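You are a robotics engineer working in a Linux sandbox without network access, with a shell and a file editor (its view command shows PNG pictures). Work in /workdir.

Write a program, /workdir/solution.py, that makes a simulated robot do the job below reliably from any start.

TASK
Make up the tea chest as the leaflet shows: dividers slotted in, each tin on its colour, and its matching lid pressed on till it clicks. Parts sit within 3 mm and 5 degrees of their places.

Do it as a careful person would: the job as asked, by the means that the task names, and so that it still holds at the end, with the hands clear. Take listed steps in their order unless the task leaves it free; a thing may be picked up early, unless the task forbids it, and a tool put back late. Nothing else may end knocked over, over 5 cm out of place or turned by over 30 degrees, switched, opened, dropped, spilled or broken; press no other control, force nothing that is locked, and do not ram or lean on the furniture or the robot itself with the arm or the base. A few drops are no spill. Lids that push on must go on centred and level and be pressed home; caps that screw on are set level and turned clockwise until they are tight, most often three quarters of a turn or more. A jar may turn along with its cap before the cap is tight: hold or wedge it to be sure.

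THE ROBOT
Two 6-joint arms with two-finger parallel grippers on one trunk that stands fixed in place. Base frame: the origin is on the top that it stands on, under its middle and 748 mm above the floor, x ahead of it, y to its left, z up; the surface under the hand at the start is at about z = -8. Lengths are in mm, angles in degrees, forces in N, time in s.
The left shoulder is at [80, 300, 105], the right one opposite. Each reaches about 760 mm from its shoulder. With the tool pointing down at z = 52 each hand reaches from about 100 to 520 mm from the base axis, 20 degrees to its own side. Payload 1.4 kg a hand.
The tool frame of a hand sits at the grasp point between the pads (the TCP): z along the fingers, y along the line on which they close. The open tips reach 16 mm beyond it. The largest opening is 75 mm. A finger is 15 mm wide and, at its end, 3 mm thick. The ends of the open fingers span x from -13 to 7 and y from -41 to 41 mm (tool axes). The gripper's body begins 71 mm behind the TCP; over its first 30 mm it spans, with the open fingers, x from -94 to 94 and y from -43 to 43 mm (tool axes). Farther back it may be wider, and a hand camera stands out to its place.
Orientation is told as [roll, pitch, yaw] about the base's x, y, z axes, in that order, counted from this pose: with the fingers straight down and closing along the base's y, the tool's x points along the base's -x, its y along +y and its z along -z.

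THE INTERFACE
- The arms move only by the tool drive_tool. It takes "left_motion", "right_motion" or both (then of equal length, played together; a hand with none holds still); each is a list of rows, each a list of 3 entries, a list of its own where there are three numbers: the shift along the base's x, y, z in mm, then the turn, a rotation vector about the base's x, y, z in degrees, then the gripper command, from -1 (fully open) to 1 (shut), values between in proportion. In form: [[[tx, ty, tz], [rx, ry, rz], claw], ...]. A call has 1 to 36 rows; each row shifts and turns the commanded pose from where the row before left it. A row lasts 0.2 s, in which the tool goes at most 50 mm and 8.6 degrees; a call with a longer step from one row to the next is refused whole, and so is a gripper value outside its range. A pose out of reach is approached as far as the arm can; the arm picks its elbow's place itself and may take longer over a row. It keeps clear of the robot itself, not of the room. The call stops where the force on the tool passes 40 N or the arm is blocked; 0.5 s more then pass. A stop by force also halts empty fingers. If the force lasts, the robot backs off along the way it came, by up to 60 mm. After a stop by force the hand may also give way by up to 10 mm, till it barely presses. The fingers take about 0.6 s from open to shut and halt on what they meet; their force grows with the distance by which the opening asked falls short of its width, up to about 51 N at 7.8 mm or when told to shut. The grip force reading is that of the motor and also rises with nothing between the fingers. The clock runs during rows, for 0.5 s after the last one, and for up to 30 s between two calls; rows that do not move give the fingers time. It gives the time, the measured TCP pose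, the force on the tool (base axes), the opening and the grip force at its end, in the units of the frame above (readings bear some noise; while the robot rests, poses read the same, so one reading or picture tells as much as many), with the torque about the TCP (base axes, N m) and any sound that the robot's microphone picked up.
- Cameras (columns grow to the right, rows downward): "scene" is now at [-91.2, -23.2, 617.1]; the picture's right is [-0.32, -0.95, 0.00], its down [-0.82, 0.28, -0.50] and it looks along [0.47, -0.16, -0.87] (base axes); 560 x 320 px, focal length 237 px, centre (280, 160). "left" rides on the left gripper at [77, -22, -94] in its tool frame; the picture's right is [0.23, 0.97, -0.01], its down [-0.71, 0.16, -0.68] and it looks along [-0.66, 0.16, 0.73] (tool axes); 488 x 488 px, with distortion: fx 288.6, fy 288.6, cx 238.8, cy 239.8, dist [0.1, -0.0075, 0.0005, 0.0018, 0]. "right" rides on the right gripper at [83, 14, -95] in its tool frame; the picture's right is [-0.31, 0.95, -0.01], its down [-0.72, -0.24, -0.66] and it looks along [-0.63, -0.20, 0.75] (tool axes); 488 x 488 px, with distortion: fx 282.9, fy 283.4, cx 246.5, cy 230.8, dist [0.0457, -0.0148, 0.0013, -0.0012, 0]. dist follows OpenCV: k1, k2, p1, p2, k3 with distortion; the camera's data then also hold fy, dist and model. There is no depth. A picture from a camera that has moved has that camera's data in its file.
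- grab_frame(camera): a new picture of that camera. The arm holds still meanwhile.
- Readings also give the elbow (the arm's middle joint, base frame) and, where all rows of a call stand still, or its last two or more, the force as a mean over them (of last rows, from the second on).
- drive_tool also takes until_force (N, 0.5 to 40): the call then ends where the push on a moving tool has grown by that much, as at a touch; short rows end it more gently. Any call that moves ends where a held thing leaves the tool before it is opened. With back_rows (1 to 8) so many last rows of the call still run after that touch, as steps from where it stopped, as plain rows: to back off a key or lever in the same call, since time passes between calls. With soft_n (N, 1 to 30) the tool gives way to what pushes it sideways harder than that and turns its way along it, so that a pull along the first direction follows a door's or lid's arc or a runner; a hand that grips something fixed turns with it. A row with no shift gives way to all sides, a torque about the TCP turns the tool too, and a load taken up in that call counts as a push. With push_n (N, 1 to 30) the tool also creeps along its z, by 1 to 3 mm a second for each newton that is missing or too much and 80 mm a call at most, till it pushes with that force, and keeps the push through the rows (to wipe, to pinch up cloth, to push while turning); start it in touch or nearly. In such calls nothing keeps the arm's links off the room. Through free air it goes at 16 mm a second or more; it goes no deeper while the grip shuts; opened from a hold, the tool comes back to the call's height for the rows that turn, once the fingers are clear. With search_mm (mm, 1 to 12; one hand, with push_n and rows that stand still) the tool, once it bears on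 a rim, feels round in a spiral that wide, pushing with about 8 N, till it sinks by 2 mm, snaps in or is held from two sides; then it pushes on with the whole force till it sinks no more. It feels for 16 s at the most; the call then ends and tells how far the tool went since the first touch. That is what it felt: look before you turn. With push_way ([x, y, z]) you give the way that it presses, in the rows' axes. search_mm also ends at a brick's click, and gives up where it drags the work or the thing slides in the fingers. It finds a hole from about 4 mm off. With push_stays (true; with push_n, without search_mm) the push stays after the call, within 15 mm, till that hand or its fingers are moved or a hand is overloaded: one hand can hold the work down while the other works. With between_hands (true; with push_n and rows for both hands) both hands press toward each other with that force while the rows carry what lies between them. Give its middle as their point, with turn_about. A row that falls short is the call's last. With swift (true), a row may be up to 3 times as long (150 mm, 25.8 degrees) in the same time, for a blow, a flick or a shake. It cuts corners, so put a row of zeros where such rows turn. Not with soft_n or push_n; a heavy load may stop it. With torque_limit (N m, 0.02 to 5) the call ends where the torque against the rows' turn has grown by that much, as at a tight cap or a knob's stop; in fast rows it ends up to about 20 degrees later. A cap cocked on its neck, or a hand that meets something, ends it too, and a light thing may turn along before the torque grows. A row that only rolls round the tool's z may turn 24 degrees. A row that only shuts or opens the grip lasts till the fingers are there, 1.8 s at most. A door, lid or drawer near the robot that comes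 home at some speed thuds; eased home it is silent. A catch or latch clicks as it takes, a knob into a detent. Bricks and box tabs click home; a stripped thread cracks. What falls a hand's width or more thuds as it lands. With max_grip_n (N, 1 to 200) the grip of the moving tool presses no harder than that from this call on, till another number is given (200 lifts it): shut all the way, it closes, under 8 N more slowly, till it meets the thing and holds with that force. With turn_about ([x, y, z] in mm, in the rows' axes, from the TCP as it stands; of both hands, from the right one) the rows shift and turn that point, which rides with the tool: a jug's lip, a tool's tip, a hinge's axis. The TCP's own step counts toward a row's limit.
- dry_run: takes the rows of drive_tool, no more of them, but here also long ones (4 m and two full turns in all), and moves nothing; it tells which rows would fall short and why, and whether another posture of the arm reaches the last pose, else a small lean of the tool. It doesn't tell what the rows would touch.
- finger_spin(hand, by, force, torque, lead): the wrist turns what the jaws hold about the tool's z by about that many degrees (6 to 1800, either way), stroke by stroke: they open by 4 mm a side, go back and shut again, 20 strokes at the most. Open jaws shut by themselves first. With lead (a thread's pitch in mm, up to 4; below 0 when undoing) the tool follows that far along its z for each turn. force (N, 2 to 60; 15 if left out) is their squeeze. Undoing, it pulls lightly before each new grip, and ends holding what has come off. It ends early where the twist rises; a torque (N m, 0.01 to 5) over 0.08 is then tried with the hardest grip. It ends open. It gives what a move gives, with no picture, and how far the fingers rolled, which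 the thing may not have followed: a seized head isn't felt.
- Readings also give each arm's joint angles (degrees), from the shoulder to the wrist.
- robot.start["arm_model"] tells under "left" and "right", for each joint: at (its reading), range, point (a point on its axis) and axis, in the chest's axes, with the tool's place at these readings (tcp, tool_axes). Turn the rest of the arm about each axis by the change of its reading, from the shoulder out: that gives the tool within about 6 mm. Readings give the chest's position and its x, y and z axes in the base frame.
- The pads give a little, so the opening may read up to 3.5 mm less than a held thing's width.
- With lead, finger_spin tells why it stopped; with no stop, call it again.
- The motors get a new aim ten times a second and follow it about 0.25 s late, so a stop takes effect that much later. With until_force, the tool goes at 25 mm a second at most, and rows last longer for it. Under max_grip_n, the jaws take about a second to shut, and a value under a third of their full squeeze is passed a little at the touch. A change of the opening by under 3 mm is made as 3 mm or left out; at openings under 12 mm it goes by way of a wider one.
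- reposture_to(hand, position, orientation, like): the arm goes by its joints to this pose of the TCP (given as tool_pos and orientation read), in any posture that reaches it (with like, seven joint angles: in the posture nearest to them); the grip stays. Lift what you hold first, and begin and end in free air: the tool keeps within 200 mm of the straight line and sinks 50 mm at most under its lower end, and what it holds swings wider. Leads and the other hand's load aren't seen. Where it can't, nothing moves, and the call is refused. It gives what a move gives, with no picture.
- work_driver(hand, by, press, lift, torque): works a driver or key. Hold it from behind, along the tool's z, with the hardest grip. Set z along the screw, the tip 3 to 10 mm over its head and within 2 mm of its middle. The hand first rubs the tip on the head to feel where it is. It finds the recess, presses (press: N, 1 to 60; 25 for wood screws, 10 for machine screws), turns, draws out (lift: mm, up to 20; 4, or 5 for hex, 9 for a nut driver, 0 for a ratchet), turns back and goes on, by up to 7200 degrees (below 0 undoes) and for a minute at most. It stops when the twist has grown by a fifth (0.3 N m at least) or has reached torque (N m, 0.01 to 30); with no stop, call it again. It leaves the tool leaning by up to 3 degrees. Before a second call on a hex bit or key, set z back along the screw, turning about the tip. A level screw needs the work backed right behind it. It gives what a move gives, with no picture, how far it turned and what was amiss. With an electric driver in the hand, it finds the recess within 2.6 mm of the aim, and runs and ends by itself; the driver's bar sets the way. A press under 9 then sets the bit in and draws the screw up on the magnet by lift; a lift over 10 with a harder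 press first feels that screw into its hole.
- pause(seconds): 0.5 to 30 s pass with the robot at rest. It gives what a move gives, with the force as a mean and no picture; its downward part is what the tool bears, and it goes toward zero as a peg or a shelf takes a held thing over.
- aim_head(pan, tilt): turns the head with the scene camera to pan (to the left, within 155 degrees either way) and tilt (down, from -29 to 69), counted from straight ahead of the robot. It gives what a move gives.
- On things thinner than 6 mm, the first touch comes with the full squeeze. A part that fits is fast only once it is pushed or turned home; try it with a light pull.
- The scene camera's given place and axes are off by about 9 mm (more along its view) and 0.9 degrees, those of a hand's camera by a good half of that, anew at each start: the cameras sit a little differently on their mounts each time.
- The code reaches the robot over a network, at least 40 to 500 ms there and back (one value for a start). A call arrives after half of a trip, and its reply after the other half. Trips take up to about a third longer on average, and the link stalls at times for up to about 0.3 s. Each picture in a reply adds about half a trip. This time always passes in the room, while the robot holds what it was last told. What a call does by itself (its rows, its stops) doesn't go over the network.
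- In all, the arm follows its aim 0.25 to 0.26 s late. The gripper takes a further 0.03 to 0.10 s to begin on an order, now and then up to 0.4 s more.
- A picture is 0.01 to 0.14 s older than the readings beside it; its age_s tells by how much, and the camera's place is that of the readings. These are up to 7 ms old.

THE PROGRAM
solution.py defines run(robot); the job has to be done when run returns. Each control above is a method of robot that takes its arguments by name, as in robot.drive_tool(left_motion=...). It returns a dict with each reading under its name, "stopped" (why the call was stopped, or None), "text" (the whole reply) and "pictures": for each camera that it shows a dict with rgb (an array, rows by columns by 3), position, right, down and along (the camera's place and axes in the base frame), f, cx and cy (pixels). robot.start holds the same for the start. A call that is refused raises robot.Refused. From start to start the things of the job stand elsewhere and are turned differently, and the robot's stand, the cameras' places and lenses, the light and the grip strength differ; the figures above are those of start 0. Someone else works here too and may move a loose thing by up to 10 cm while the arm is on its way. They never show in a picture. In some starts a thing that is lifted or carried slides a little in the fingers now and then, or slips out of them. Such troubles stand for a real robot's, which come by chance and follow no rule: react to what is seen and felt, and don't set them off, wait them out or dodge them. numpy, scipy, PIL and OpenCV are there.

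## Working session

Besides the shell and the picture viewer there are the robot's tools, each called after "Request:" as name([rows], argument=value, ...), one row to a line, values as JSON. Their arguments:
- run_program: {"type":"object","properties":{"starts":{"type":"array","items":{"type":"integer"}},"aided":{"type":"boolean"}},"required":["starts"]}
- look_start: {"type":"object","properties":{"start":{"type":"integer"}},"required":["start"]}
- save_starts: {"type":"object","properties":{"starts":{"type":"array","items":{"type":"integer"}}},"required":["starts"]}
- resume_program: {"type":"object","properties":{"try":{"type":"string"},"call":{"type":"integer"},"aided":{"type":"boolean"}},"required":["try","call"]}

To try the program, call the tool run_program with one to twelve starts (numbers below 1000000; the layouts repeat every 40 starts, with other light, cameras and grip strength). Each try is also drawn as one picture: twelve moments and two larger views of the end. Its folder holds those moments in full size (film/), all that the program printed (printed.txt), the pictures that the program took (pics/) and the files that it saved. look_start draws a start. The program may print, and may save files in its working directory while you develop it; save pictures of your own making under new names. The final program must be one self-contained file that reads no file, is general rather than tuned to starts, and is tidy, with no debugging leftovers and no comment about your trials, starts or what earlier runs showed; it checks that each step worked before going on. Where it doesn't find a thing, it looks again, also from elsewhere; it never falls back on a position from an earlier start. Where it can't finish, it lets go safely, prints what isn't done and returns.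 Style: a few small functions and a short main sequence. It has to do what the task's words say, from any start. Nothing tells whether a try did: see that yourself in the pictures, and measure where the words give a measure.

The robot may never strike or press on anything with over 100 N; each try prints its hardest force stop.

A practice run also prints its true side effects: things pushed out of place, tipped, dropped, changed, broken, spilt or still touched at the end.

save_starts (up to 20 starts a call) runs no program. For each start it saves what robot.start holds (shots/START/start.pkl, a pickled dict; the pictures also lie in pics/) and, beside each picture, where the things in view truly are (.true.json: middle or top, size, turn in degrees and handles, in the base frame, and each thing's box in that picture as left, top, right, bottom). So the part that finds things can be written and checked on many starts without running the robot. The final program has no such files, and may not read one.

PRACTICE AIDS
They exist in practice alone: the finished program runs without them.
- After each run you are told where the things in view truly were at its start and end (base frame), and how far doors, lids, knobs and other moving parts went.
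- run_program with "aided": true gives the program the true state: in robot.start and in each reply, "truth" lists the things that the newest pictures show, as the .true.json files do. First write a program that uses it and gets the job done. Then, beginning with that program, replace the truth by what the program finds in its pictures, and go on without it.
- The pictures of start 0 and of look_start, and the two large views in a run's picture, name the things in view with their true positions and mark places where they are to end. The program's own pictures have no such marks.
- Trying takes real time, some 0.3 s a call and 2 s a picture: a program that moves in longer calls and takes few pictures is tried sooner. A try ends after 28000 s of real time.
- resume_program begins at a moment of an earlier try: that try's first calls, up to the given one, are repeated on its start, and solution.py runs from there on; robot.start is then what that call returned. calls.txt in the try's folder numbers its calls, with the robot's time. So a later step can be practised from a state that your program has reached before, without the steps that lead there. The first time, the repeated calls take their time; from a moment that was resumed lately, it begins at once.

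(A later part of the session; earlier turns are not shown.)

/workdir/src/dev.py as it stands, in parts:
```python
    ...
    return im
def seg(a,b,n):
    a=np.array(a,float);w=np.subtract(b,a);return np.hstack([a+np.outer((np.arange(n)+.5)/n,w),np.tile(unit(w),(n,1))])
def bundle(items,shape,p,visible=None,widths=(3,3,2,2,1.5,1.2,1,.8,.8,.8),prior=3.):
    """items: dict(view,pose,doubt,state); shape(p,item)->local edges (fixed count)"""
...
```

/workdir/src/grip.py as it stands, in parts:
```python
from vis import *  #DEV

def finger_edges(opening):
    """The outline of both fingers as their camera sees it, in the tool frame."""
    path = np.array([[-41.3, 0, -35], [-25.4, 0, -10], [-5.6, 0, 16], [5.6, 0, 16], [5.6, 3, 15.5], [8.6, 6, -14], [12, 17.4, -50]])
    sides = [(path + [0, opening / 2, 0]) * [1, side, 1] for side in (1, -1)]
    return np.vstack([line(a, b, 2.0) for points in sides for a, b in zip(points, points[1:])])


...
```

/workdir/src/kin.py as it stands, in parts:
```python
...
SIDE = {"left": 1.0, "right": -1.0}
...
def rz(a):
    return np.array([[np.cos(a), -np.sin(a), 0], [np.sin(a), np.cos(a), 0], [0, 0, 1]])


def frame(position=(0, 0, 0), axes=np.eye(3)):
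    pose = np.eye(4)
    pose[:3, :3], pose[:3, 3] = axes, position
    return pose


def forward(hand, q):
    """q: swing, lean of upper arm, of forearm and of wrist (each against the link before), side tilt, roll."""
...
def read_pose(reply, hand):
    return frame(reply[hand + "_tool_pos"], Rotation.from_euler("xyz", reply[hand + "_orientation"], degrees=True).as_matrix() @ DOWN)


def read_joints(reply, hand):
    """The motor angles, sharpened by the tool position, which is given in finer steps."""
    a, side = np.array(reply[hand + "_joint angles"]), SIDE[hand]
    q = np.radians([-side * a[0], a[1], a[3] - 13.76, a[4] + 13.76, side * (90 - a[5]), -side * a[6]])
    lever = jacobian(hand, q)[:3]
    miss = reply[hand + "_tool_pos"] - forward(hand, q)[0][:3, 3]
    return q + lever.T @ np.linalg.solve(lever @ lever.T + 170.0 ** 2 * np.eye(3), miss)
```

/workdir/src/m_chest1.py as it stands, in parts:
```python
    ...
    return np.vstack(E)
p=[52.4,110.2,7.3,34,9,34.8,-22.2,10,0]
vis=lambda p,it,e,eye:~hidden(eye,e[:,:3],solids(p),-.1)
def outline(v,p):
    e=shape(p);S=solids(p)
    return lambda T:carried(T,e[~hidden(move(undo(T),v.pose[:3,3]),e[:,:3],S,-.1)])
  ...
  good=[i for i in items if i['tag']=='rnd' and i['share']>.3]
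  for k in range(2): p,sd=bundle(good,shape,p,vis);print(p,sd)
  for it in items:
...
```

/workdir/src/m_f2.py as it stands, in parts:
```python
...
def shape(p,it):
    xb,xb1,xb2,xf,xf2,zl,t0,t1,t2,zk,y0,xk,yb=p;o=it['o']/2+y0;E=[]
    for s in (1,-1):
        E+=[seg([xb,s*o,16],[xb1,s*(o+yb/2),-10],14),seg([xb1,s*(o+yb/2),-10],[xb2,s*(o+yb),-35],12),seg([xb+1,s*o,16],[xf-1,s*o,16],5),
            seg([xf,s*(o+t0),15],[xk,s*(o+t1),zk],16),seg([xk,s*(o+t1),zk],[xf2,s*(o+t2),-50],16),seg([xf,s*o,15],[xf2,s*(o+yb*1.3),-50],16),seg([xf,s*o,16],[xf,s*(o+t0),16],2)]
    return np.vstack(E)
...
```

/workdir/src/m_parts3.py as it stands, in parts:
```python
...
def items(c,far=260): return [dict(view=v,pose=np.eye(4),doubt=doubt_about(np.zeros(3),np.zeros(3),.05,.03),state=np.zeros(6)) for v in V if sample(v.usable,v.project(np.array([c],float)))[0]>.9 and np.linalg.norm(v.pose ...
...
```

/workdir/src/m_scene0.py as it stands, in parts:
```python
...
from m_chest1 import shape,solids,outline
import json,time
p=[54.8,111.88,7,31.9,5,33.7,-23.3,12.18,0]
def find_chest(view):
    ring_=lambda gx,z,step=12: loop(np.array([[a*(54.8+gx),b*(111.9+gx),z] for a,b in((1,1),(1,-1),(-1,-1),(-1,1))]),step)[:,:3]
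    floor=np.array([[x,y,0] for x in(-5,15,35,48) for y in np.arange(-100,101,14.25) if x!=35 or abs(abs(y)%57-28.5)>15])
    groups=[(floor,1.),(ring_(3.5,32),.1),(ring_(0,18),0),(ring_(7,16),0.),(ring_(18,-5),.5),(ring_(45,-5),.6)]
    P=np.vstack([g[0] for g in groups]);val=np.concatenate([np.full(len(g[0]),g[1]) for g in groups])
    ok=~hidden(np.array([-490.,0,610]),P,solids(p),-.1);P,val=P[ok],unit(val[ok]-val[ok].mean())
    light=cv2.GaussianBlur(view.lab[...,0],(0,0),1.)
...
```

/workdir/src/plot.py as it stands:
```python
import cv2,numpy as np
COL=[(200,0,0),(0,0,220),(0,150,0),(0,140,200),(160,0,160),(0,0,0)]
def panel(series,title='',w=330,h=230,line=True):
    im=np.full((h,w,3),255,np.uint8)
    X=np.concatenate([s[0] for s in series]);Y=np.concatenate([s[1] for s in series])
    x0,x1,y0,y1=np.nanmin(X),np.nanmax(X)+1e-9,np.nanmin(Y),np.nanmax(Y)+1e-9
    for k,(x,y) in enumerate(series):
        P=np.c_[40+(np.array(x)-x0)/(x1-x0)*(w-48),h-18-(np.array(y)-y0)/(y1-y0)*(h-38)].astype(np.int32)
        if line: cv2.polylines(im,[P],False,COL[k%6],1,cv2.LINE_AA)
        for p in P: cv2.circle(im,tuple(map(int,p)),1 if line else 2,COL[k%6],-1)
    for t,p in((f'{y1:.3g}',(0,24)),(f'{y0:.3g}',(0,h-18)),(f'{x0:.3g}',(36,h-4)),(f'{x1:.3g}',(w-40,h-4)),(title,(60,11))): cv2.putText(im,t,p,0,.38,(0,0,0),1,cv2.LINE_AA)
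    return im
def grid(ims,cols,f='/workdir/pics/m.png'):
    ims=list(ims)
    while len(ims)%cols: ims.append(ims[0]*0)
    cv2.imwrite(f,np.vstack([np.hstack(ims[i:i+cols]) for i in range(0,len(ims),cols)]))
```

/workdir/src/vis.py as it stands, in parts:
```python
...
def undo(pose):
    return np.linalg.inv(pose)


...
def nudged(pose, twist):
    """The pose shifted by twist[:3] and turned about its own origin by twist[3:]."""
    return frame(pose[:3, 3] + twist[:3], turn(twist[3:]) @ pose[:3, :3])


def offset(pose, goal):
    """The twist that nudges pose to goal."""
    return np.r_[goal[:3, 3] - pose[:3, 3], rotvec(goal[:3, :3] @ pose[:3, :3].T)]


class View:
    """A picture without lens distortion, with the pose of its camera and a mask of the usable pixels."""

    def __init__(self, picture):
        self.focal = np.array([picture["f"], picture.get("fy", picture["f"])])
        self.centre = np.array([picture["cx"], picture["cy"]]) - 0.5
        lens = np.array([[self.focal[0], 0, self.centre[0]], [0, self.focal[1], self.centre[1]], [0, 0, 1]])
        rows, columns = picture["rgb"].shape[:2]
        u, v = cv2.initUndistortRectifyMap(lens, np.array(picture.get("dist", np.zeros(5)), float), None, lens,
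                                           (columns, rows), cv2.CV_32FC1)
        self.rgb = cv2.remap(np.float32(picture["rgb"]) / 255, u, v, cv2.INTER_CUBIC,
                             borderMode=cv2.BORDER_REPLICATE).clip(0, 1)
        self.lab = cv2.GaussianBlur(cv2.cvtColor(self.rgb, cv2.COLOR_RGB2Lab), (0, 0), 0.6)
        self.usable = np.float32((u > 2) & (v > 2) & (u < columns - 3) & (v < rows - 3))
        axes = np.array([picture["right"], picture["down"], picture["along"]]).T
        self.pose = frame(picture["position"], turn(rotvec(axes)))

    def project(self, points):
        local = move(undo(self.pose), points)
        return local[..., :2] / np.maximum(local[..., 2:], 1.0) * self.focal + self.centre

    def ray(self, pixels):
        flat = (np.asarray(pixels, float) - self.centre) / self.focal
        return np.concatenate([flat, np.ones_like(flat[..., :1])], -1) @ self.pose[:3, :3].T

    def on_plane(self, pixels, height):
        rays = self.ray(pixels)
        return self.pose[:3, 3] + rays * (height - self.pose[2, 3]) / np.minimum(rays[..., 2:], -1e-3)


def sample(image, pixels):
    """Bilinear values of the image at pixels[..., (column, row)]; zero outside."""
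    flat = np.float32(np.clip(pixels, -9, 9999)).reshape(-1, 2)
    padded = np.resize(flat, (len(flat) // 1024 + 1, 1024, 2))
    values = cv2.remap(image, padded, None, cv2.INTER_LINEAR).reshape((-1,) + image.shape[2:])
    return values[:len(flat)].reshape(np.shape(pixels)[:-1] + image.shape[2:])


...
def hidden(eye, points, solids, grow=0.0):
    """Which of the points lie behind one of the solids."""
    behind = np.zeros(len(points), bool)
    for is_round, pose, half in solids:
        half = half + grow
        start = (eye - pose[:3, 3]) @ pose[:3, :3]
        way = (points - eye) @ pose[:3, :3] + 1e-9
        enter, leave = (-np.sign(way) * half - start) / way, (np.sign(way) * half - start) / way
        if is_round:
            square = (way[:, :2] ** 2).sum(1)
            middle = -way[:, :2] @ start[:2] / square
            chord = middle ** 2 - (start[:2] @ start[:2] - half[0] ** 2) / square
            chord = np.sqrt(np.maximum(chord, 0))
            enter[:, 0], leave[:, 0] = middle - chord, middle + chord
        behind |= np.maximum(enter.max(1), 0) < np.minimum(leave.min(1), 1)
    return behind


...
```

```bash
cd /workdir/src; python3 - <<'EOF'
s=open('grip.py').read()
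a=s.index("    path = np.array");b=s.index("    sides =")
s=s[:a]+"    path = np.array([[-50.7, 2.2, -35], [-29.6, 1, -10], [-4.9, -0.3, 16], [6.3, -0.3, 16], [6.3, 2.9, 15.6], [6.3, 7.5, -10.4], [6.6, 23.7, -50]])\n"+s[b:]
open('grip.py','w').write(s)
s=open('m_chest1.py').read()
s=s.replace("p=[52.4,110.2,7.3,34,9,34.8,-22.2,10,0]","p=[54.8,111.88,7,31.9,6,33.7,-23.3,12.18,0]").replace("for k in range(2): p,sd=bundle(good,shape,p,vis)","for k in range(1): p,sd=bundle(good,shape,p,vis,widths=(1.5,1,1,.8,.8))")
open('m_chest1.py','w').write(s)
EOF
python3 m_chest1.py | cut -c1-110; cat > m_kin2.py <<'EOF'
from dev import *
from scipy.optimize import least_squares
I=pickle.load(open('../pics/items.pkl','rb'))
TR={6:(223,275,52,4,94.1),8:(220,263,28,9,94),17:(233,284,28,5,88.4)}
def grav(h,q):
    T,P,A=forward(h,q)
    ms=[(1.4,(P[1]+P[2])/2,1),(1.0,(P[2]+P[3])/2,2),(.45,(P[3]+P[4])/2,3),(.4,P[4],4),(.7,P[4]+T[:3,2]*70,5)]
    return np.array([sum(A[j]@np.cross(c-P[j],[0,0,-9.81*m])/1000 for m,c,k in ms if k>=j) for j in range(6)])
for s,(L,x,y,z,yaw) in TR.items():
  k=L/221.3;R=rz(np.radians(yaw-90));ch=frame(np.array([x,y,z])+R@[115*k,0,6*k],R)
  for h in SIDE:
    its=[i for i in I if i['s']==s and i['h']==h and i['tag']=='rnd']
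    Q=[read_joints(i['r'],h) for i in its];G=[grav(h,q) for q in Q];Sg=np.sign(np.diff(Q,axis=0,prepend=[Q[0]]));obs=[]
    for i in its:
        C=undo(i['view'][0])@i['T'];C[:3,3]*=k;obs.append(ch@undo(C)@undo(i['M']))
    e=np.array([offset(forward(h,q)[0],o) for q,o in zip(Q,obs)])*[1,1,1,57.3,57.3,57.3];print(s,h,'true-read',e.mean(0))
    def res(x):
        r=[np.r_[x[12:15],0,0,0]+offset(o,forward(h,q+x[:6]-x[6:12]*sg)[0]) for q,g,o,sg in zip(Q,G,obs,Sg)]
        return np.r_[np.ravel(np.array(r)*[1,1,1,172,172,172]),x[12:15]/sig]
    for sig in(.01,10):
        o=least_squares(res,np.zeros(15));r=o.fun[:len(its)*6].reshape(-1,6)/[1,1,1,3,3,3]
        print('   rms',np.sqrt((r**2).mean(0)),'off',np.degrees(o.x[:6]),'play',np.degrees(o.x[6:12]),o.x[12:].round(1))
EOF
python3 m_kin2.py
```

```text
6 left [ 1.5 -3.1  4. ]0.83 [ 1.9 -2.7  3.7]0.79 [ 0.2 -2.1  6.3]0.65 [ 2.2 -2.7  4. ]0.79 [ 2.1 -2.8  4.1]0.8
6 right [-9.2 -4.6  8.5]0.82 [-8.6 -4.9  7.8]0.77 [-8.  -4.7  7.4]0.59 [-8.8 -4.9  8.4]0.83 [-8.8 -4.7  8.2]0.
8 left [-3.1  1.4 -0.2]0.77 [-2.6  1.9  0. ]0.74 [ 1.2  2.6 -6.1]0.71 [-2.9  2.   0.3]0.77 [-3.5  1.8  0.8]0.7
8 right [1.  1.8 3. ]0.69 [0.8 2.  3.2]0.80 [-0.5  1.3  3.8]0.61 [0.7 2.3 2.9]0.82 [1.2 2.1 3.1]0.76 [-0.6  1.
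17 left [ 3.5 -2.3 -8.7]0.80 [ 3.2 -1.9 -8.3]0.83 [ 2.1 -1.6 -7.1]0.64 [ 3.4 -2.2 -8.6]0.84 [ 3.4 -2.1 -8.5]0.
17 right [ 4.7 -1.5  1. ]0.74 [ 4.6 -1.2  1. ]0.77 [ 4.4 -1.3  1.1]0.56 [ 5.5 -1.3  0.8]0.80 [ 4.9 -1.4  0.6]0
0.07423591613769531 [0.7  0.74 0.75 0.78 0.81 0.83]
[ 54.87 111.91   7.03  31.81   6.13  33.74 -23.33  12.18  -0.  ] [0.01 0.01 0.01 0.01 0.05 0.01 0.01 0.   0.01
[0.69 0.74 0.76 0.78 0.8  0.83]
6 left true-read [ 1.98  3.5   0.91  0.97  0.93 -2.02]
   rms [0.68 0.59 0.51 0.15 0.24 0.09] off [ 0.35  1.15 -1.74  1.87 -0.01  2.4 ] play [0.2  0.1  0.01 0.1  0.09 0.06] [ 0. -0.  0.]
   rms [0.62 0.42 0.34 0.14 0.24 0.09] off [-0.07 -0.05  0.16  1.2  -0.03  1.99] play [0.17 0.1  0.02 0.09 0.13 0.06] [ 5.6 -0.6  0.7]
6 right true-read [ 3.54 -7.17 -1.33 -2.9   0.14  0.81]
   rms [1.04 0.78 0.91 0.21 0.23 0.09] off [-0.3   1.29 -1.65  2.39  1.56 -1.46] play [0.2  0.11 0.04 0.11 0.15 0.09] [0. 0. 0.]
   rms [0.56 0.23 0.66 0.14 0.22 0.08] off [ 0.03  0.38  0.43  1.38  1.62 -1.14] play [0.19 0.07 0.05 0.08 0.15 0.1 ] [4.5 1.4 3.1]
8 left true-read [ 3.45  9.17  0.11  2.47  1.9  -1.23]
   rms [0.7  0.84 0.94 0.21 0.28 0.13] off [ 0.94  2.34 -3.16  3.82 -0.53  2.24] play [ 0.24  0.07 -0.1   0.09  0.05  0.05] [ 0. -0.  0.]
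   rms [0.6  0.71 0.74 0.19 0.28 0.12] off [ 0.39  0.5  -1.37  3.91 -0.54  1.69] play [ 0.2   0.05 -0.09  0.08  0.11  0.02] [ 8.4 -1.8 -4.1]
8 right true-read [ 1.61 -7.78 -2.82 -2.53  1.14 -0.56]
   rms [0.9  0.84 0.96 0.16 0.18 0.13] off [-0.55  1.64 -1.91  2.8   0.92 -0.08] play [0.2  0.05 0.01 0.15 0.11 0.05] [0. 0. 0.]
   rms [0.8  0.53 0.76 0.1  0.19 0.13] off [ 0.13  0.45 -0.05  2.23  0.99  0.59] play [0.16 0.01 0.03 0.1  0.13 0.04] [ 6.8 -0.2 -0.2]
17 left true-read [-0.85 -3.53  1.29  0.15 -1.84  0.71]
   rms [0.56 0.68 0.72 0.15 0.19 0.11] off [-0.93 -0.96  1.14 -1.4  -1.43 -1.49] play [0.13 0.07 0.05 0.07 0.1  0.01] [-0. -0. -0.]
   rms [0.41 0.52 0.56 0.13 0.14 0.1 ] off [ 0.09 -0.12 -0.42 -0.76 -1.31 -0.47] play [0.14 0.06 0.02 0.07 0.05 0.  ] [-7.2 -3.7 -1.2]
17 right true-read [-1.19 -2.8   0.4  -0.59 -0.23 -2.52]
   rms [1.69 1.05 0.75 0.23 0.31 0.33] off [ 0.11 -0.4   0.54  0.12  1.12  2.55] play [0.13 0.05 0.06 0.09 0.14 0.03] [0. 0. 0.]
   rms [1.45 0.81 0.72 0.23 0.29 0.33] off [ 0.39 -0.01  2.28 -1.94  1.16  2.8 ] play [0.13 0.08 0.12 0.03 0.14 0.02] [ 0.1 -2.9 10.5]
```

```bash
cd /workdir; mkdir -p old; cp src/*.py old/; cd src; rm m_*.py exp?.py explib.py grip.py kin.py vis.py
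cat > s1_geo.py <<'EOF'
"""Makes up the tea chest: slots the dividers in, sets each tin on its colour and presses its lid on.

The head camera finds the parts. The hand cameras fit edge models of the chest and of the parts to their pictures,
which calibrates the arms and guides every grasp and every insertion. Lengths are in mm, angles in radians."""
import itertools

import cv2
import numpy as np
from scipy.optimize import least_squares, linear_sum_assignment
from scipy.spatial.transform import Rotation

DEGREE = np.pi / 180
UP = np.array([0.0, 0.0, 1.0])
DOWN = np.diag([-1.0, 1.0, -1.0])


class Setback(Exception):
    """A step did not work out; the job goes on from a fresh look."""


# ---------------------------------------------------------------- geometry

def turn(vector):
    return Rotation.from_rotvec(vector).as_matrix()


def rotvec(axes):
    return Rotation.from_matrix(axes).as_rotvec()


def rx(angle):
    return turn(np.multiply.outer(angle, [1.0, 0.0, 0.0]))


def ry(angle):
    return turn(np.multiply.outer(angle, [0.0, 1.0, 0.0]))


def rz(angle):
    return turn(np.multiply.outer(angle, UP))


def frame(position=(0, 0, 0), axes=np.eye(3)):
    """A 4 x 4 pose, or a stack of them."""
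    pose = np.zeros(np.broadcast_shapes(np.shape(position)[:-1], np.shape(axes)[:-2]) + (4, 4))
    pose[..., :3, :3], pose[..., :3, 3], pose[..., 3, 3] = axes, position, 1.0
    return pose


def move(pose, points):
    return np.asarray(points, float) @ pose[:3, :3].T + pose[:3, 3]


def undo(pose):
    return np.linalg.inv(pose)


def length(vector):
    return np.linalg.norm(vector, axis=-1)


def unit(vector):
    return vector / (length(vector)[..., None] + 1e-12)


def raised(pose, height):
    return frame(height * UP) @ pose


def nudged(pose, twist):
    """The pose shifted by twist[:3] and turned about its own origin by twist[3:]."""
    return frame(pose[:3, 3] + twist[:3], turn(twist[3:]) @ pose[:3, :3])


def offset(pose, goal):
    """The twist that nudges pose to goal."""
    return np.r_[goal[:3, 3] - pose[:3, 3], rotvec(goal[:3, :3] @ pose[:3, :3].T)]


def lean(pose):
    return np.arccos(np.clip(pose[2, 2], -1, 1))


def block(low, high):
    """A solid is (whether it is round about its z, its pose, its half sizes)."""
    return False, frame(np.add(low, high) / 2), np.abs(np.subtract(high, low)) / 2


def drum(radius, low, high, x=0.0, y=0.0):
    return True, frame((x, y, (low + high) / 2)), np.array([radius, radius, (high - low) / 2])


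def hidden(eye, points, solids, grow=0.0):
    """Which of the points lie behind one of the solids."""
    behind = np.zeros(len(points), bool)
    for is_round, pose, half in solids:
        half = half + grow
        start = (eye - pose[:3, 3]) @ pose[:3, :3]
        way = (points - eye) @ pose[:3, :3] + 1e-9
        enter, leave = (-np.sign(way) * half - start) / way, (np.sign(way) * half - start) / way
        if is_round:
            square = (way[:, :2] ** 2).sum(1)
            middle = -way[:, :2] @ start[:2] / square
            chord = np.sqrt(np.maximum(middle ** 2 - (start[:2] @ start[:2] - half[0] ** 2) / square, 0))
            enter[:, 0], leave[:, 0] = middle - chord, middle + chord
        behind |= np.maximum(enter.max(1), 0) < np.minimum(leave.min(1), 1)
    return behind


def distance(points, solids):
    """How far each point is from the nearest solid; below zero inside."""
    nearest = np.full(points.shape[:-1], 999.0)
    for is_round, pose, half in solids:
        x, y, z = np.moveaxis(np.abs((points - pose[:3, 3]) @ pose[:3, :3]), -1, 0)
        beyond = np.array([np.hypot(x, y) - half[0], z - half[2]] if is_round else [x - half[0], y - half[1], z - half[2]])
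        nearest = np.minimum(nearest, np.sqrt((np.maximum(beyond, 0) ** 2).sum(0)) + np.minimum(beyond.max(0), 0))
    return nearest


# ---------------------------------------------------------------- the robot's build

SIDE = {"left": 1.0, "right": -1.0}
UPPER_ARM, FOREARM, WRIST = 264.0, 252.24, 74.0
CRANK = np.array([44.0, 0.0, 166.3])
JOINT_LOW = np.array([-148, -88, 6, -74.2, -88, -118]) * DEGREE
JOINT_HIGH = np.array([148, 118, 161.2, 101.7, 88, 118]) * DEGREE
FULL_OPENING = 75.0
# A finger from tip to root in the tool frame: z, x of its back edge, thickness. Its front is at FINGER_FRONT.
FINGER = np.array([[16, -4.9, 3.0], [-10.4, -29.8, 7.5], [-35, -50.7, 17.5], [-50, -65, 23.7], [-66, -95, 25]])
FINGER_FRONT = 6.3


def arm_base(hand):
    return np.array([60.0, 300.0 * SIDE[hand], 105.0])


def forward(hand, q):
    """Tool pose, joint places and joint axes for the joints (swing, shoulder, elbow, pitch, tilt, roll)."""
    swing = rz(q[..., 0])
    places = [arm_base(hand) + reach * swing[..., 0] for reach in (0.0, 20.0)]
    for joint, link_length in enumerate((UPPER_ARM, FOREARM, WRIST)):
        link = swing @ ry(q[..., 1:joint + 2].sum(-1))
        places.append(places[-1] + link[..., 2] * link_length)
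    tool = link @ rx(q[..., 4]) @ rz(q[..., 5])
    axes = [swing[..., 2]] + [swing[..., 1]] * 3 + [link[..., 0], tool[..., 2]]
    return frame(places[-1] + tool @ CRANK, tool), np.stack(places + places[-1:], -2), np.stack(axes, -2)


def inverse(hand, tool):
    """The joints for a tool pose, elbow up; beyond reach the elbow comes out straight."""
    wrist = tool[..., :3, 3] - tool[..., :3, :3] @ CRANK - arm_base(hand)
    swing = np.arctan2(wrist[..., 1], wrist[..., 0])
    axes = rz(-swing) @ tool[..., :3, :3]
    pitch = np.arctan2(axes[..., 0, 2], axes[..., 2, 2]) % (2 * np.pi)
    out, up = length(wrist[..., :2]) - 20 - WRIST * np.sin(pitch), wrist[..., 2] - WRIST * np.cos(pitch)
    elbow = np.arccos(np.clip((out ** 2 + up ** 2 - UPPER_ARM ** 2 - FOREARM ** 2) / (2 * UPPER_ARM * FOREARM), -1, 1))
    shoulder = np.arctan2(out, up) - np.arctan2(FOREARM * np.sin(elbow), UPPER_ARM + FOREARM * np.cos(elbow))
    tilt, roll = -np.arcsin(np.clip(axes[..., 1, 2], -1, 1)), np.arctan2(axes[..., 1, 0], axes[..., 1, 1])
    return np.stack([swing, shoulder, elbow, pitch - shoulder - elbow, tilt, roll], -1)


def jacobian(hand, q, point):
    """The twist of a point that rides on the tool, per turn of each joint."""
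    _, places, axes = forward(hand, q)
    return np.hstack([np.cross(axes, point - places), axes]).T


def read_pose(reply, hand):
    axes = Rotation.from_euler("xyz", reply[hand + "_orientation"], degrees=True).as_matrix()
    return frame(reply[hand + "_tool_pos"], axes @ DOWN)


def read_joints(reply, hand):
    """The motor angles, sharpened by the tool position, which is given in finer steps."""
    angle, side = reply[hand + "_joint angles"], SIDE[hand]
    q = DEGREE * np.array([-side * angle[0], angle[1], angle[3] - 13.76, angle[4] + 13.76,
                           side * (90 - angle[5]), -side * angle[6]])
    point = forward(hand, q)[0][:3, 3]
    lever = jacobian(hand, q, point)[:3]
    return q + lever.T @ np.linalg.solve(lever @ lever.T + 170.0 ** 2 * np.eye(3), reply[hand + "_tool_pos"] - point)


def finger_balls(opening):
    """Balls (x, y, z, radius) in the tool frame that stand for the fingers."""
    balls = []
    for z, count in ((14.4, 3), (8, 3), (0, 4), (-10, 4), (-22, 4), (-35, 4), (-50, 4)):
        back, thickness = (np.interp(-z, -FINGER[:, 0], FINGER[:, column]) for column in (1, 2))
        balls += [(x, side * (opening + thickness) / 2, z, thickness / 2) for side in (1, -1)
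                  for x in np.linspace(back + thickness / 2, FINGER_FRONT - thickness / 2, count)]
    return np.array(balls)


def hand_balls(opening, camera):
    """Balls for the rest of the hand: finger carriages, body, camera and its bracket."""
    balls = [(x, side * (opening / 2 + 14), -71, 10) for x in (-3, -30, -58, -85) for side in (1, -1)]
    balls += [(x, y, -86, 16) for x in (-14, -44, -76) for y in (-34, 0, 34)]
    balls += [(-44, 0, z, 33) for z in (-110, -140, -170)]
    return np.array(balls + [(*camera, 20), (45, camera[1] / 2, -106, 12), (10, 0, -112, 12)])


def link_balls(hand, q):
    """Balls for the arm's links in the base frame, as centres and radii."""
    _, places, axes = forward(hand, q)
    centres = [places[..., joint, :] + share * (places[..., joint + 1, :] - places[..., joint, :])
               for joint in (1, 2) for share in np.linspace(0, 1, 7)]
    centres += [places[..., 4, :] - reach * axes[..., 4, :] for reach in (0, 45)]
    return np.stack(centres, -2), np.array([45, 36, 33, 33, 36, 48, 55, 75, 70, 60, 50, 42, 42, 45, 42, 40])
EOF
cat > s2_vis.py <<'EOF'
from s1_geo import *  #DEV


# ---------------------------------------------------------------- pictures and edge models

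class View:
    """A picture without lens distortion, with the pose of its camera and a mask of the usable pixels."""

    def __init__(self, picture):
        self.focal = np.array([picture["f"], picture.get("fy", picture["f"])])
        self.centre = np.array([picture["cx"], picture["cy"]]) - 0.5
        lens = np.array([[self.focal[0], 0, self.centre[0]], [0, self.focal[1], self.centre[1]], [0, 0, 1]])
        rows, columns = picture["rgb"].shape[:2]
        u, v = cv2.initUndistortRectifyMap(lens, np.array(picture.get("dist", np.zeros(5)), float), None, lens,
                                           (columns, rows), cv2.CV_32FC1)
        self.rgb = cv2.remap(np.float32(picture["rgb"]) / 255, u, v, cv2.INTER_CUBIC,
                             borderMode=cv2.BORDER_REPLICATE).clip(0, 1)
        self.lab = cv2.GaussianBlur(cv2.cvtColor(self.rgb, cv2.COLOR_RGB2Lab), (0, 0), 0.6)
        self.usable = np.float32((u > 2) & (v > 2) & (u < columns - 3) & (v < rows - 3))
        axes = np.array([picture["right"], picture["down"], picture["along"]]).T
        self.pose = frame(picture["position"], turn(rotvec(axes)))

    @property
    def eye(self):
        return self.pose[:3, 3]

    def project(self, points):
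        local = (points - self.eye) @ self.pose[:3, :3]
        return local[..., :2] / np.maximum(local[..., 2:], 1.0) * self.focal + self.centre

    def shows(self, points):
        return sample(self.usable, self.project(points)) > 0.99

    def hull(self, points):
        """A mask of the pixels that the convex hull of the points covers."""
        corners = cv2.convexHull(np.int32(self.project(points).clip(-9999, 9999).round()))
        return cv2.fillConvexPoly(np.zeros(self.usable.shape, np.uint8), corners, 1)

    def mask_balls(self, centres, radii):
        for pixel, depth, radius in zip(self.project(centres), (centres - self.eye) @ self.pose[:3, 2], radii):
            if depth > radius:
                stretch = np.hypot(1, length((pixel - self.centre) / self.focal))
                cv2.circle(self.usable, tuple(map(int, pixel)), int(radius * stretch * self.focal[0] / depth) + 1, 0.0, -1)

    def mask_own_hand(self, tool, opening):
        sections = [[(x, opening / 2 + y, z) for x in (back, FINGER_FRONT) for y in (0, thickness)]
                    for z, back, thickness in np.vstack([FINGER, [-85, -95, 27]])]
        parts = [np.array(a + b) * [1, side, 1] for a, b in zip(sections, sections[1:]) for side in (1, -1)]
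        parts.append(np.array(list(itertools.product((-95, 6), (-55, 55), (-66, -140)))))
        covered = np.max([self.hull(move(tool, part)) for part in parts], 0)
        self.usable *= 1 - cv2.dilate(covered, np.ones((7, 7), np.uint8))


def sample(image, pixels):
    """Bilinear values of the image at pixels[..., (column, row)]; zero outside."""
    flat = np.float32(np.clip(pixels, -9, 9999)).reshape(-1, 2)
    padded = np.resize(flat, (len(flat) // 1024 + 1, 1024, 2))
    values = cv2.remap(image, padded, None, cv2.INTER_LINEAR).reshape((-1,) + image.shape[2:])
    return values[:len(flat)].reshape(np.shape(pixels)[:-1] + image.shape[2:])


def line(start, end, step=2.0):
    """Edge samples are rows of point, tangent and sign: 1 or -1 if it is brighter or darker to the right, else 0."""
    start, way = np.array(start, float), np.subtract(end, start)
    count = max(1, int(length(way) / step))
    return np.hstack([start + np.outer((np.arange(count) + 0.5) / count, way), np.tile([*unit(way), 0], (count, 1))])


def loop(corners, step=2.0):
    return np.vstack([line(a, b, step) for a, b in zip(corners, np.roll(corners, -1, 0))])


def oblong(half_x, half_y, z, step=3.0, x=0.0):
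    return loop([(x + a * half_x, b * half_y, z) for a, b in ((1, 1), (-1, 1), (-1, -1), (1, -1))], step)


def ring(centre, radius, count=56, sign=0):
    angle = np.arange(count) * 2 * np.pi / count
    cos, sin, zero = np.cos(angle), np.sin(angle), np.zeros(count)
    return np.c_[centre + radius * np.c_[cos, sin, zero], -sin, cos, zero, zero + sign]


def flanks(eye, radius, low, high):
    """The two straight edges that a cylinder about z shows to the eye."""
    bearing, spread = np.arctan2(eye[1], eye[0]), np.arccos(radius / max(length(eye[:2]), radius))
    return np.vstack([line(rz(a) @ [radius, 0, low], rz(a) @ [radius, 0, high]) for a in (bearing + spread, bearing - spread)])


def carried(pose, edges):
    return np.hstack([move(pose, edges[:, :3]), edges[:, 3:6] @ pose[:3, :3].T, edges[:, 6:]])


def finger_edges(opening):
    """The outline of both fingers as their camera sees it, in the tool frame."""
    path = np.array([[-50.7, 2.2, -35], [-29.6, 1, -10], [-4.9, -0.3, 16], [6.3, -0.3, 16],
                     [6.3, 2.9, 15.6], [6.3, 7.5, -10.4], [6.6, 23.7, -50]]) + [0, opening / 2, 0]
    return np.vstack([line(a * [1, side, 1], b * [1, side, 1]) for side in (1, -1) for a, b in zip(path, path[1:])])


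def edge_normals(view, edges):
    along = unit(view.project(edges[:, :3] + 0.1 * edges[:, 3:6]) - view.project(edges[:, :3]))
    return np.c_[-along[:, 1], along[:, 0]]


def edge_peaks(view, edges, reach):
    """Looks across each edge sample, half a pixel at a time: places and strengths of the colour steps."""
    normal = edge_normals(view, edges)[:, None]
    steps = np.arange(-2 * reach - 2, 2 * reach + 3) / 2
    across = view.project(edges[:, :3])[:, None] + steps[:, None] * normal
    profile = sum(sample(view.lab, across + normal[..., ::-1] * [k, -k]) for k in (-1.2, 0.0, 1.2)) / 3
    change = profile[:, 2:] - profile[:, :-2]
    slope = length(change) * (change[..., 0] * edges[:, 6:] >= 0)
    before, here, after = slope[:, :-2], slope[:, 1:-1], slope[:, 2:]
    usable = sample(view.usable, across[:, 2:-2]) > 0.99
    strength = here ** 2 / (here ** 2 + 2.0 ** 2) * ((here > before) & (here >= after) & usable)
    place = steps[2:-2] + np.clip(0.25 * (after - before) / np.maximum(2 * here - before - after, 1e-6), -0.25, 0.25)
    return place, strength, usable


def edge_shifts(view, edges, pivot):
    """How far each edge sample moves across itself, in pixels, for a twist about the pivot."""
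    points, normal = edges[:, :3], edge_normals(view, edges)
    moved = view.project(points[:, None] + 0.1 * np.eye(3)) - view.project(points)[:, None]
    shift = (moved * normal[:, None]).sum(2) / 0.1
    return np.hstack([shift, np.cross(points - pivot, shift)])


def best_guess(view, edges, shifts, state, extent):
    """Searches about the state, this many standard deviations wide, for the best match of all edges at once."""
    spread = extent * length(shifts)
    reach = int(np.clip(3 * np.percentile(spread, 80), 5, 70))
    _, strength, usable = edge_peaks(view, edges, reach)
    random = np.random.default_rng(0)
    guesses = random.normal(size=(2500, len(state))) * np.linspace(0, 1.4, 2500)[:, None] ** 0.6 * extent
    for width in np.geomspace(np.clip(np.median(spread) / 3, 1.0, 3.5), 0.9, 5):
        kernel = np.exp(-0.5 * (np.arange(-int(5 * width), int(5 * width) + 1) / 2 / width) ** 2)
        padded = np.pad(strength, ((0, 0), (len(kernel) // 2,) * 2))
        table = np.max([k * padded[:, i:i + strength.shape[1]] for i, k in enumerate(kernel)], 0)
        table = np.pad((table - table.mean(1, keepdims=True)) * usable, ((0, 0), (1, 1)))
        cells = np.clip(2 * (guesses @ shifts.T + reach) + 1.5, 0, table.shape[1] - 1).astype(int)
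        score = table[np.arange(len(edges)), cells].mean(1) - 0.004 * ((state + guesses) ** 2).sum(1)
        best = guesses[np.argsort(-score)[:40]]
        blur = np.linalg.cholesky(undo(shifts.T @ shifts / len(edges) / (0.6 * width) ** 2 + 3 * np.eye(len(state))))
        guesses = np.vstack([best, np.repeat(best, 25, 0) + random.normal(size=(1000, len(state))) @ blur.T])
    return state + best[0]


def fit(view, outline, pose, doubt, searches=(1.0, 0.3)):
    """Moves a model till its edges lie on those in the picture; gives its pose and the share of edges found.

    outline(pose) gives the visible edge samples. The columns of doubt are twists of one standard deviation."""
    state, share = np.zeros(doubt.shape[1]), 0.0
    for extent in searches:
        now = nudged(pose, doubt @ state)
        edges = outline(now)
        edges = edges[(np.abs(view.project(edges[:, :3]) - view.centre) < view.centre + 20).all(1)]
        edges = edges[::len(edges) // 350 + 1]
        if len(edges) >= 12:
            state = best_guess(view, edges, edge_shifts(view, edges, now[:3, 3]) @ doubt, state, extent)
    for width in (1.8, 1.3, 1.0, 0.8, 0.7):
        now = nudged(pose, doubt @ state)
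        edges = outline(now)
        edges = edges[view.shows(edges[:, :3])]
        if len(edges) < 12:
            return pose, 0.0
        place, strength, _ = edge_peaks(view, edges, int(2.5 * width) + 1)
        pull = strength * np.exp(-0.5 * (place / width) ** 2)
        error, weight = place[np.arange(len(edges)), pull.argmax(1)], pull.max(1)
        shifts = edge_shifts(view, edges, now[:3, 3]) @ doubt
        weighted = shifts.T * weight / width ** 2
        state = state + np.linalg.solve(weighted @ shifts + np.eye(len(state)), weighted @ error - state)
        share = weight.mean()
    return nudged(pose, doubt @ state), share


def doubt_of(shift, degrees, lever=np.zeros(3), axes=np.eye(3)):
    """Twists for unknown shifts along the axes and turns about them; lever leads from the pivot to the model."""
    twists = np.kron(np.eye(2), axes)
    twists[:3, 3:] = np.cross(axes.T, lever).T
    return twists * np.r_[np.ones(3) * shift, np.ones(3) * degrees * DEGREE]
EOF
cat > s3_parts.py <<'EOF'
from s2_vis import *  #DEV


# ---------------------------------------------------------------- the kit
# Sizes are nominal; Thing.scale holds the measured size of this kit. The chest's frame lies in the middle of its
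# floor, x to the back and y to the left. A part's frame lies in the middle of its foot, x along a divider.

PITCH, INNER_X, INNER_Y, WALL, RIM = 57.0, 54.85, 111.9, 7.0, 31.85
BOARD, TABLE, BOARD_X, BOARD_HALF = -6.0, -16.2, -54.0, (154.0, 365.0)
DIVIDER_HALF, DIVIDER_HEIGHT, DIVIDER_THICK = {"long": 110.6, "short": 53.6}, 37.8, 4.7
TIN_RADIUS, TIN_BODY, TIN_HEIGHT, NECK_RADIUS, MOUTH_RADIUS = 20.7, 47.4, 56.6, 19.9, 18.6
LID_RADIUS, LID_HEIGHT = 22.4, 12.4
CELLS = [(x * PITCH, y * PITCH) for x in (0.5, -0.5) for y in (-1.5, -0.5, 0.5, 1.5)]
DOTS = [np.array([x + 5.2, y, 0.0]) for x, y in CELLS]
RACK_FEET = [(-115, side * 85) for side in (1, -1)] + [(-162.5, y + side * 32) for y in (-138, 0, 138) for side in (1, -1)]


def chest_shape():
    outer_x, outer_y = INNER_X + WALL, INNER_Y + WALL
    solids = [block((-INNER_X, -INNER_Y, BOARD), (INNER_X, INNER_Y, 0))]
    edges = [oblong(INNER_X, INNER_Y, 0), oblong(INNER_X, INNER_Y, RIM), oblong(outer_x, outer_y, RIM),
             oblong(outer_x, outer_y, BOARD, 6.0), oblong(*BOARD_HALF, BOARD, 12.0, BOARD_X)]
    edges += [ring(dot, 12.18, 24) for dot in DOTS]
    for side in (1, -1):
        solids += [block((side * INNER_X, -outer_y, BOARD), (side * outer_x, outer_y, RIM)),
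                   block((-outer_x, side * INNER_Y, BOARD), (outer_x, side * outer_y, RIM)),
                   block((-6.8, side * (INNER_Y - 4.8), 0), (6.8, side * (INNER_Y + 1), RIM + 0.2))]
        solids += [block((side * (INNER_X - 4.8), y - 6.8, 0), (side * (INNER_X + 1), y + 6.8, RIM + 0.2))
                   for y in (-PITCH, 0, PITCH)]
        edges += [line((side * outer_x, y, BOARD), (side * outer_x, y, RIM)) for y in (outer_y, -outer_y)]
    return solids, np.vstack(edges)


def divider_shape(kind):
    end, top, half = DIVIDER_HALF[kind], DIVIDER_HEIGHT, DIVIDER_THICK / 2
    notch = [(-4.3, 0), (-2.8, 4), (-2.8, top / 2), (2.8, top / 2), (2.8, 4), (4.3, 0)]
    cuts, cut_side = ((-PITCH, 0, PITCH), top) if kind == "long" else ((0,), 0.0)
    face = [(-end, top), (-end, 0)] + [(cut + x, z) for cut in cuts for x, z in notch] + [(end, 0), (end, top)]
    face = [(x, abs(cut_side - z)) for x, z in face]
    edges = [loop([(x, y, z) for x, z in face]) for y in (half, -half)]
    edges += [line((x, -half, z), (x, half, z), 1.0) for x, z in face if abs(cut_side - z) != 4]
    limits = [-end] + [cut + side * 2.8 for cut in cuts for side in (-1, 1)] + [end]
    solids = [block((a, -half, 0), (b, half, top)) for a, b in zip(limits[::2], limits[1::2])]
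    return solids + [block((-end, -half, top - cut_side), (end, half, top / 2))], np.vstack(edges)


def tin_shape():
    edges = [ring(0 * UP, TIN_RADIUS), ring(TIN_BODY * UP, NECK_RADIUS + 0.3), ring(TIN_HEIGHT * UP, MOUTH_RADIUS, 80, 1)]
    return [drum(TIN_RADIUS, 0, TIN_BODY), drum(NECK_RADIUS, 0, TIN_HEIGHT)], np.vstack(edges)


def lid_shape():
    return [drum(LID_RADIUS, 0, LID_HEIGHT)], np.vstack([ring(z * UP, LID_RADIUS, 72) for z in (0, LID_HEIGHT)])


SHAPES = {"chest": chest_shape(), "long": divider_shape("long"), "short": divider_shape("short"),
          "tin": tin_shape(), "lid": lid_shape()}
ROUND = {"tin": (TIN_RADIUS, 0, TIN_BODY), "lid": (LID_RADIUS, 0, LID_HEIGHT)}
HEIGHT = {"chest": RIM, "long": DIVIDER_HEIGHT, "short": DIVIDER_HEIGHT, "tin": TIN_HEIGHT, "lid": LID_HEIGHT}


class Thing:
    """The chest or one of its parts, with its pose in the base frame."""
    scale = 1.0

    def __init__(self, kind, pose, colour=None):
        self.kind, self.pose, self.colour = kind, pose, colour
        self.score = 0.0

    @property
    def height(self):
        return HEIGHT[self.kind] * self.scale

    @property
    def width(self):
        return (2 * ROUND[self.kind][0] if self.kind in ROUND else DIVIDER_THICK) * self.scale

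    @property
    def middle(self):
        return move(self.pose, UP * self.height / 2)

    def at(self, points):
        return move(self.pose, np.multiply(points, self.scale))

    def local(self, points):
        return move(undo(self.pose), points) / self.scale

    def solids(self, shape=None):
        return [(is_round, self.pose @ frame(pose[:3, 3] * self.scale, pose[:3, :3]), half * self.scale)
                for is_round, pose, half in shape or SHAPES[self.kind][0]]

    def cloud(self):
        return self.at(SHAPES[self.kind][1][::3, :3])

    def edges(self, eye, screens=()):
        """The edge samples that show from the eye, past the thing itself and the screening solids."""
        solids, edges = SHAPES[self.kind]
        local_eye = self.local(eye)
        if self.kind in ROUND:
            edges = np.vstack([edges, flanks(local_eye, *ROUND[self.kind])])
        edges = edges[~hidden(local_eye, edges[:, :3], solids, -0.1)]
        edges = carried(self.pose, np.c_[edges[:, :3] * self.scale, edges[:, 3:]])
        return edges[~hidden(eye, edges[:, :3], screens, 0.3)]

    def posed(self, pose):
        return Thing(self.kind, pose, self.colour)

    def fitted(self, view, doubt, screens=(), searches=(1.0, 0.3)):
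        """A copy of the thing where the picture shows it, scored by the share of its edges that were found."""
        pose, share = fit(view, lambda guess: self.posed(guess).edges(view.eye, screens), self.pose, doubt, searches)
        found = self.posed(pose)
        found.score = share
        return found


def solids_of(things):
    return [solid for thing in things for solid in thing.solids()]
EOF
python3 - <<'EOF'
s=open('dev.py').read().replace("from vis import *","from s3_parts import *")
s=s[:s.index("def seg(")]+'''
import json
def truth(s):
    T={}
    for f in glob.glob(f'/workdir/shots/{s}/pics/*.true.json'):
        for t in json.load(open(f))['things']: T[(t['name'],tuple(t['centre']))]=t
    return list(T.values())
'''
open('dev.py','w').write(s)
EOF
cat > ../old/col.py <<'EOF'
from dev import *
C=pickle.load(open('../pics/chests.pkl','rb'));F={}
for s in range(44):
    st=pickle.load(open(f'../shots/{s}/start.pkl','rb'));v=View(st['pictures']['scene']);ch=Thing('chest',C[s])
    g=np.median(sample(v.rgb,v.project(ch.at([[x,y,-6] for x in range(-195,95,10) for y in range(-350,351,10) if abs(y)>130]))),0)
    f=lambda rgb:np.log((rgb+.02)/(g+.02))
    F.setdefault('mat',[]).append(np.log(g))
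    F.setdefault('table',[]).append(f(np.median(sample(v.rgb,v.project(ch.at([[-240,y,-16] for y in range(-150,151,10)]))),0)))
    F.setdefault('floor',[]).append(f(np.median(sample(v.rgb,v.project(ch.at([[30,y,0] for y in (-57,0,57)]))),0)))
    for d,n in zip(DOTS,'red blue yellow black purple white green orange'.split()): F.setdefault('dot '+n,[]).append(f(sample(v.rgb,v.project(ch.at([d+[4,0,0]])))[0]))
    for t in json.load(open(f'../shots/{s}/pics/000_scene.true.json'))['things']:
        l,tp,r,b=t['box'];c=np.array([(l+r)/2,(tp+b)/2])-.5;ctr=np.array(t['centre']);d=c-v.project(ctr)
        g_=lambda P:f(np.median(sample(v.rgb,v.project(np.array(P))+d),0))
        w=unit((v.eye-ctr)*[1,1,0]);n=t['name'].split()
        if t['tilt']>5: continue
        if n[-1]=='lid': F.setdefault('lid '+n[0],[]).append(g_([ctr+[0,0,6]]))
        elif n[-1]=='tin': F.setdefault('tea',[]).append(g_([ctr+[0,0,28]]));F.setdefault('tin '+n[0],[]).append(g_([ctr+rz(a)@w*21-UP*20 for a in(-.6,0,.6)]))
        else: a=rz(t['yaw']*DEGREE)[:,0];F.setdefault('wood',[]).append(g_([ctr+a*k+w*2.4+UP*4 for k in(-40,-25,-15,15,25,40)]))
for k in sorted(F):
    a=np.array(F[k]);u,w=a[:,0]-(a[:,1]+a[:,2])/2,.866*(a[:,1]-a[:,2]);z=u+1j*w;m=np.angle(z.sum());h=np.degrees(m+np.angle(z*np.exp(-1j*m)))
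    P=[10,50,90];print(f'{k:11}',len(a),'hue',np.percentile(h,P).round(),'sat',np.percentile(abs(z),P),'lum',np.percentile(a.mean(1),P))
EOF
cp ../old/col.py t.py; python3 t.py
```

```text
Traceback (most recent call last):
  File "/workdir/src/t.py", line 12, in <module>
    l,tp,r,b=t['box'];c=np.array([(l+r)/2,(tp+b)/2])-.5;ctr=np.array(t['centre']);d=c-v.project(ctr)
             ~^^^^^^^
KeyError: 'box'
```

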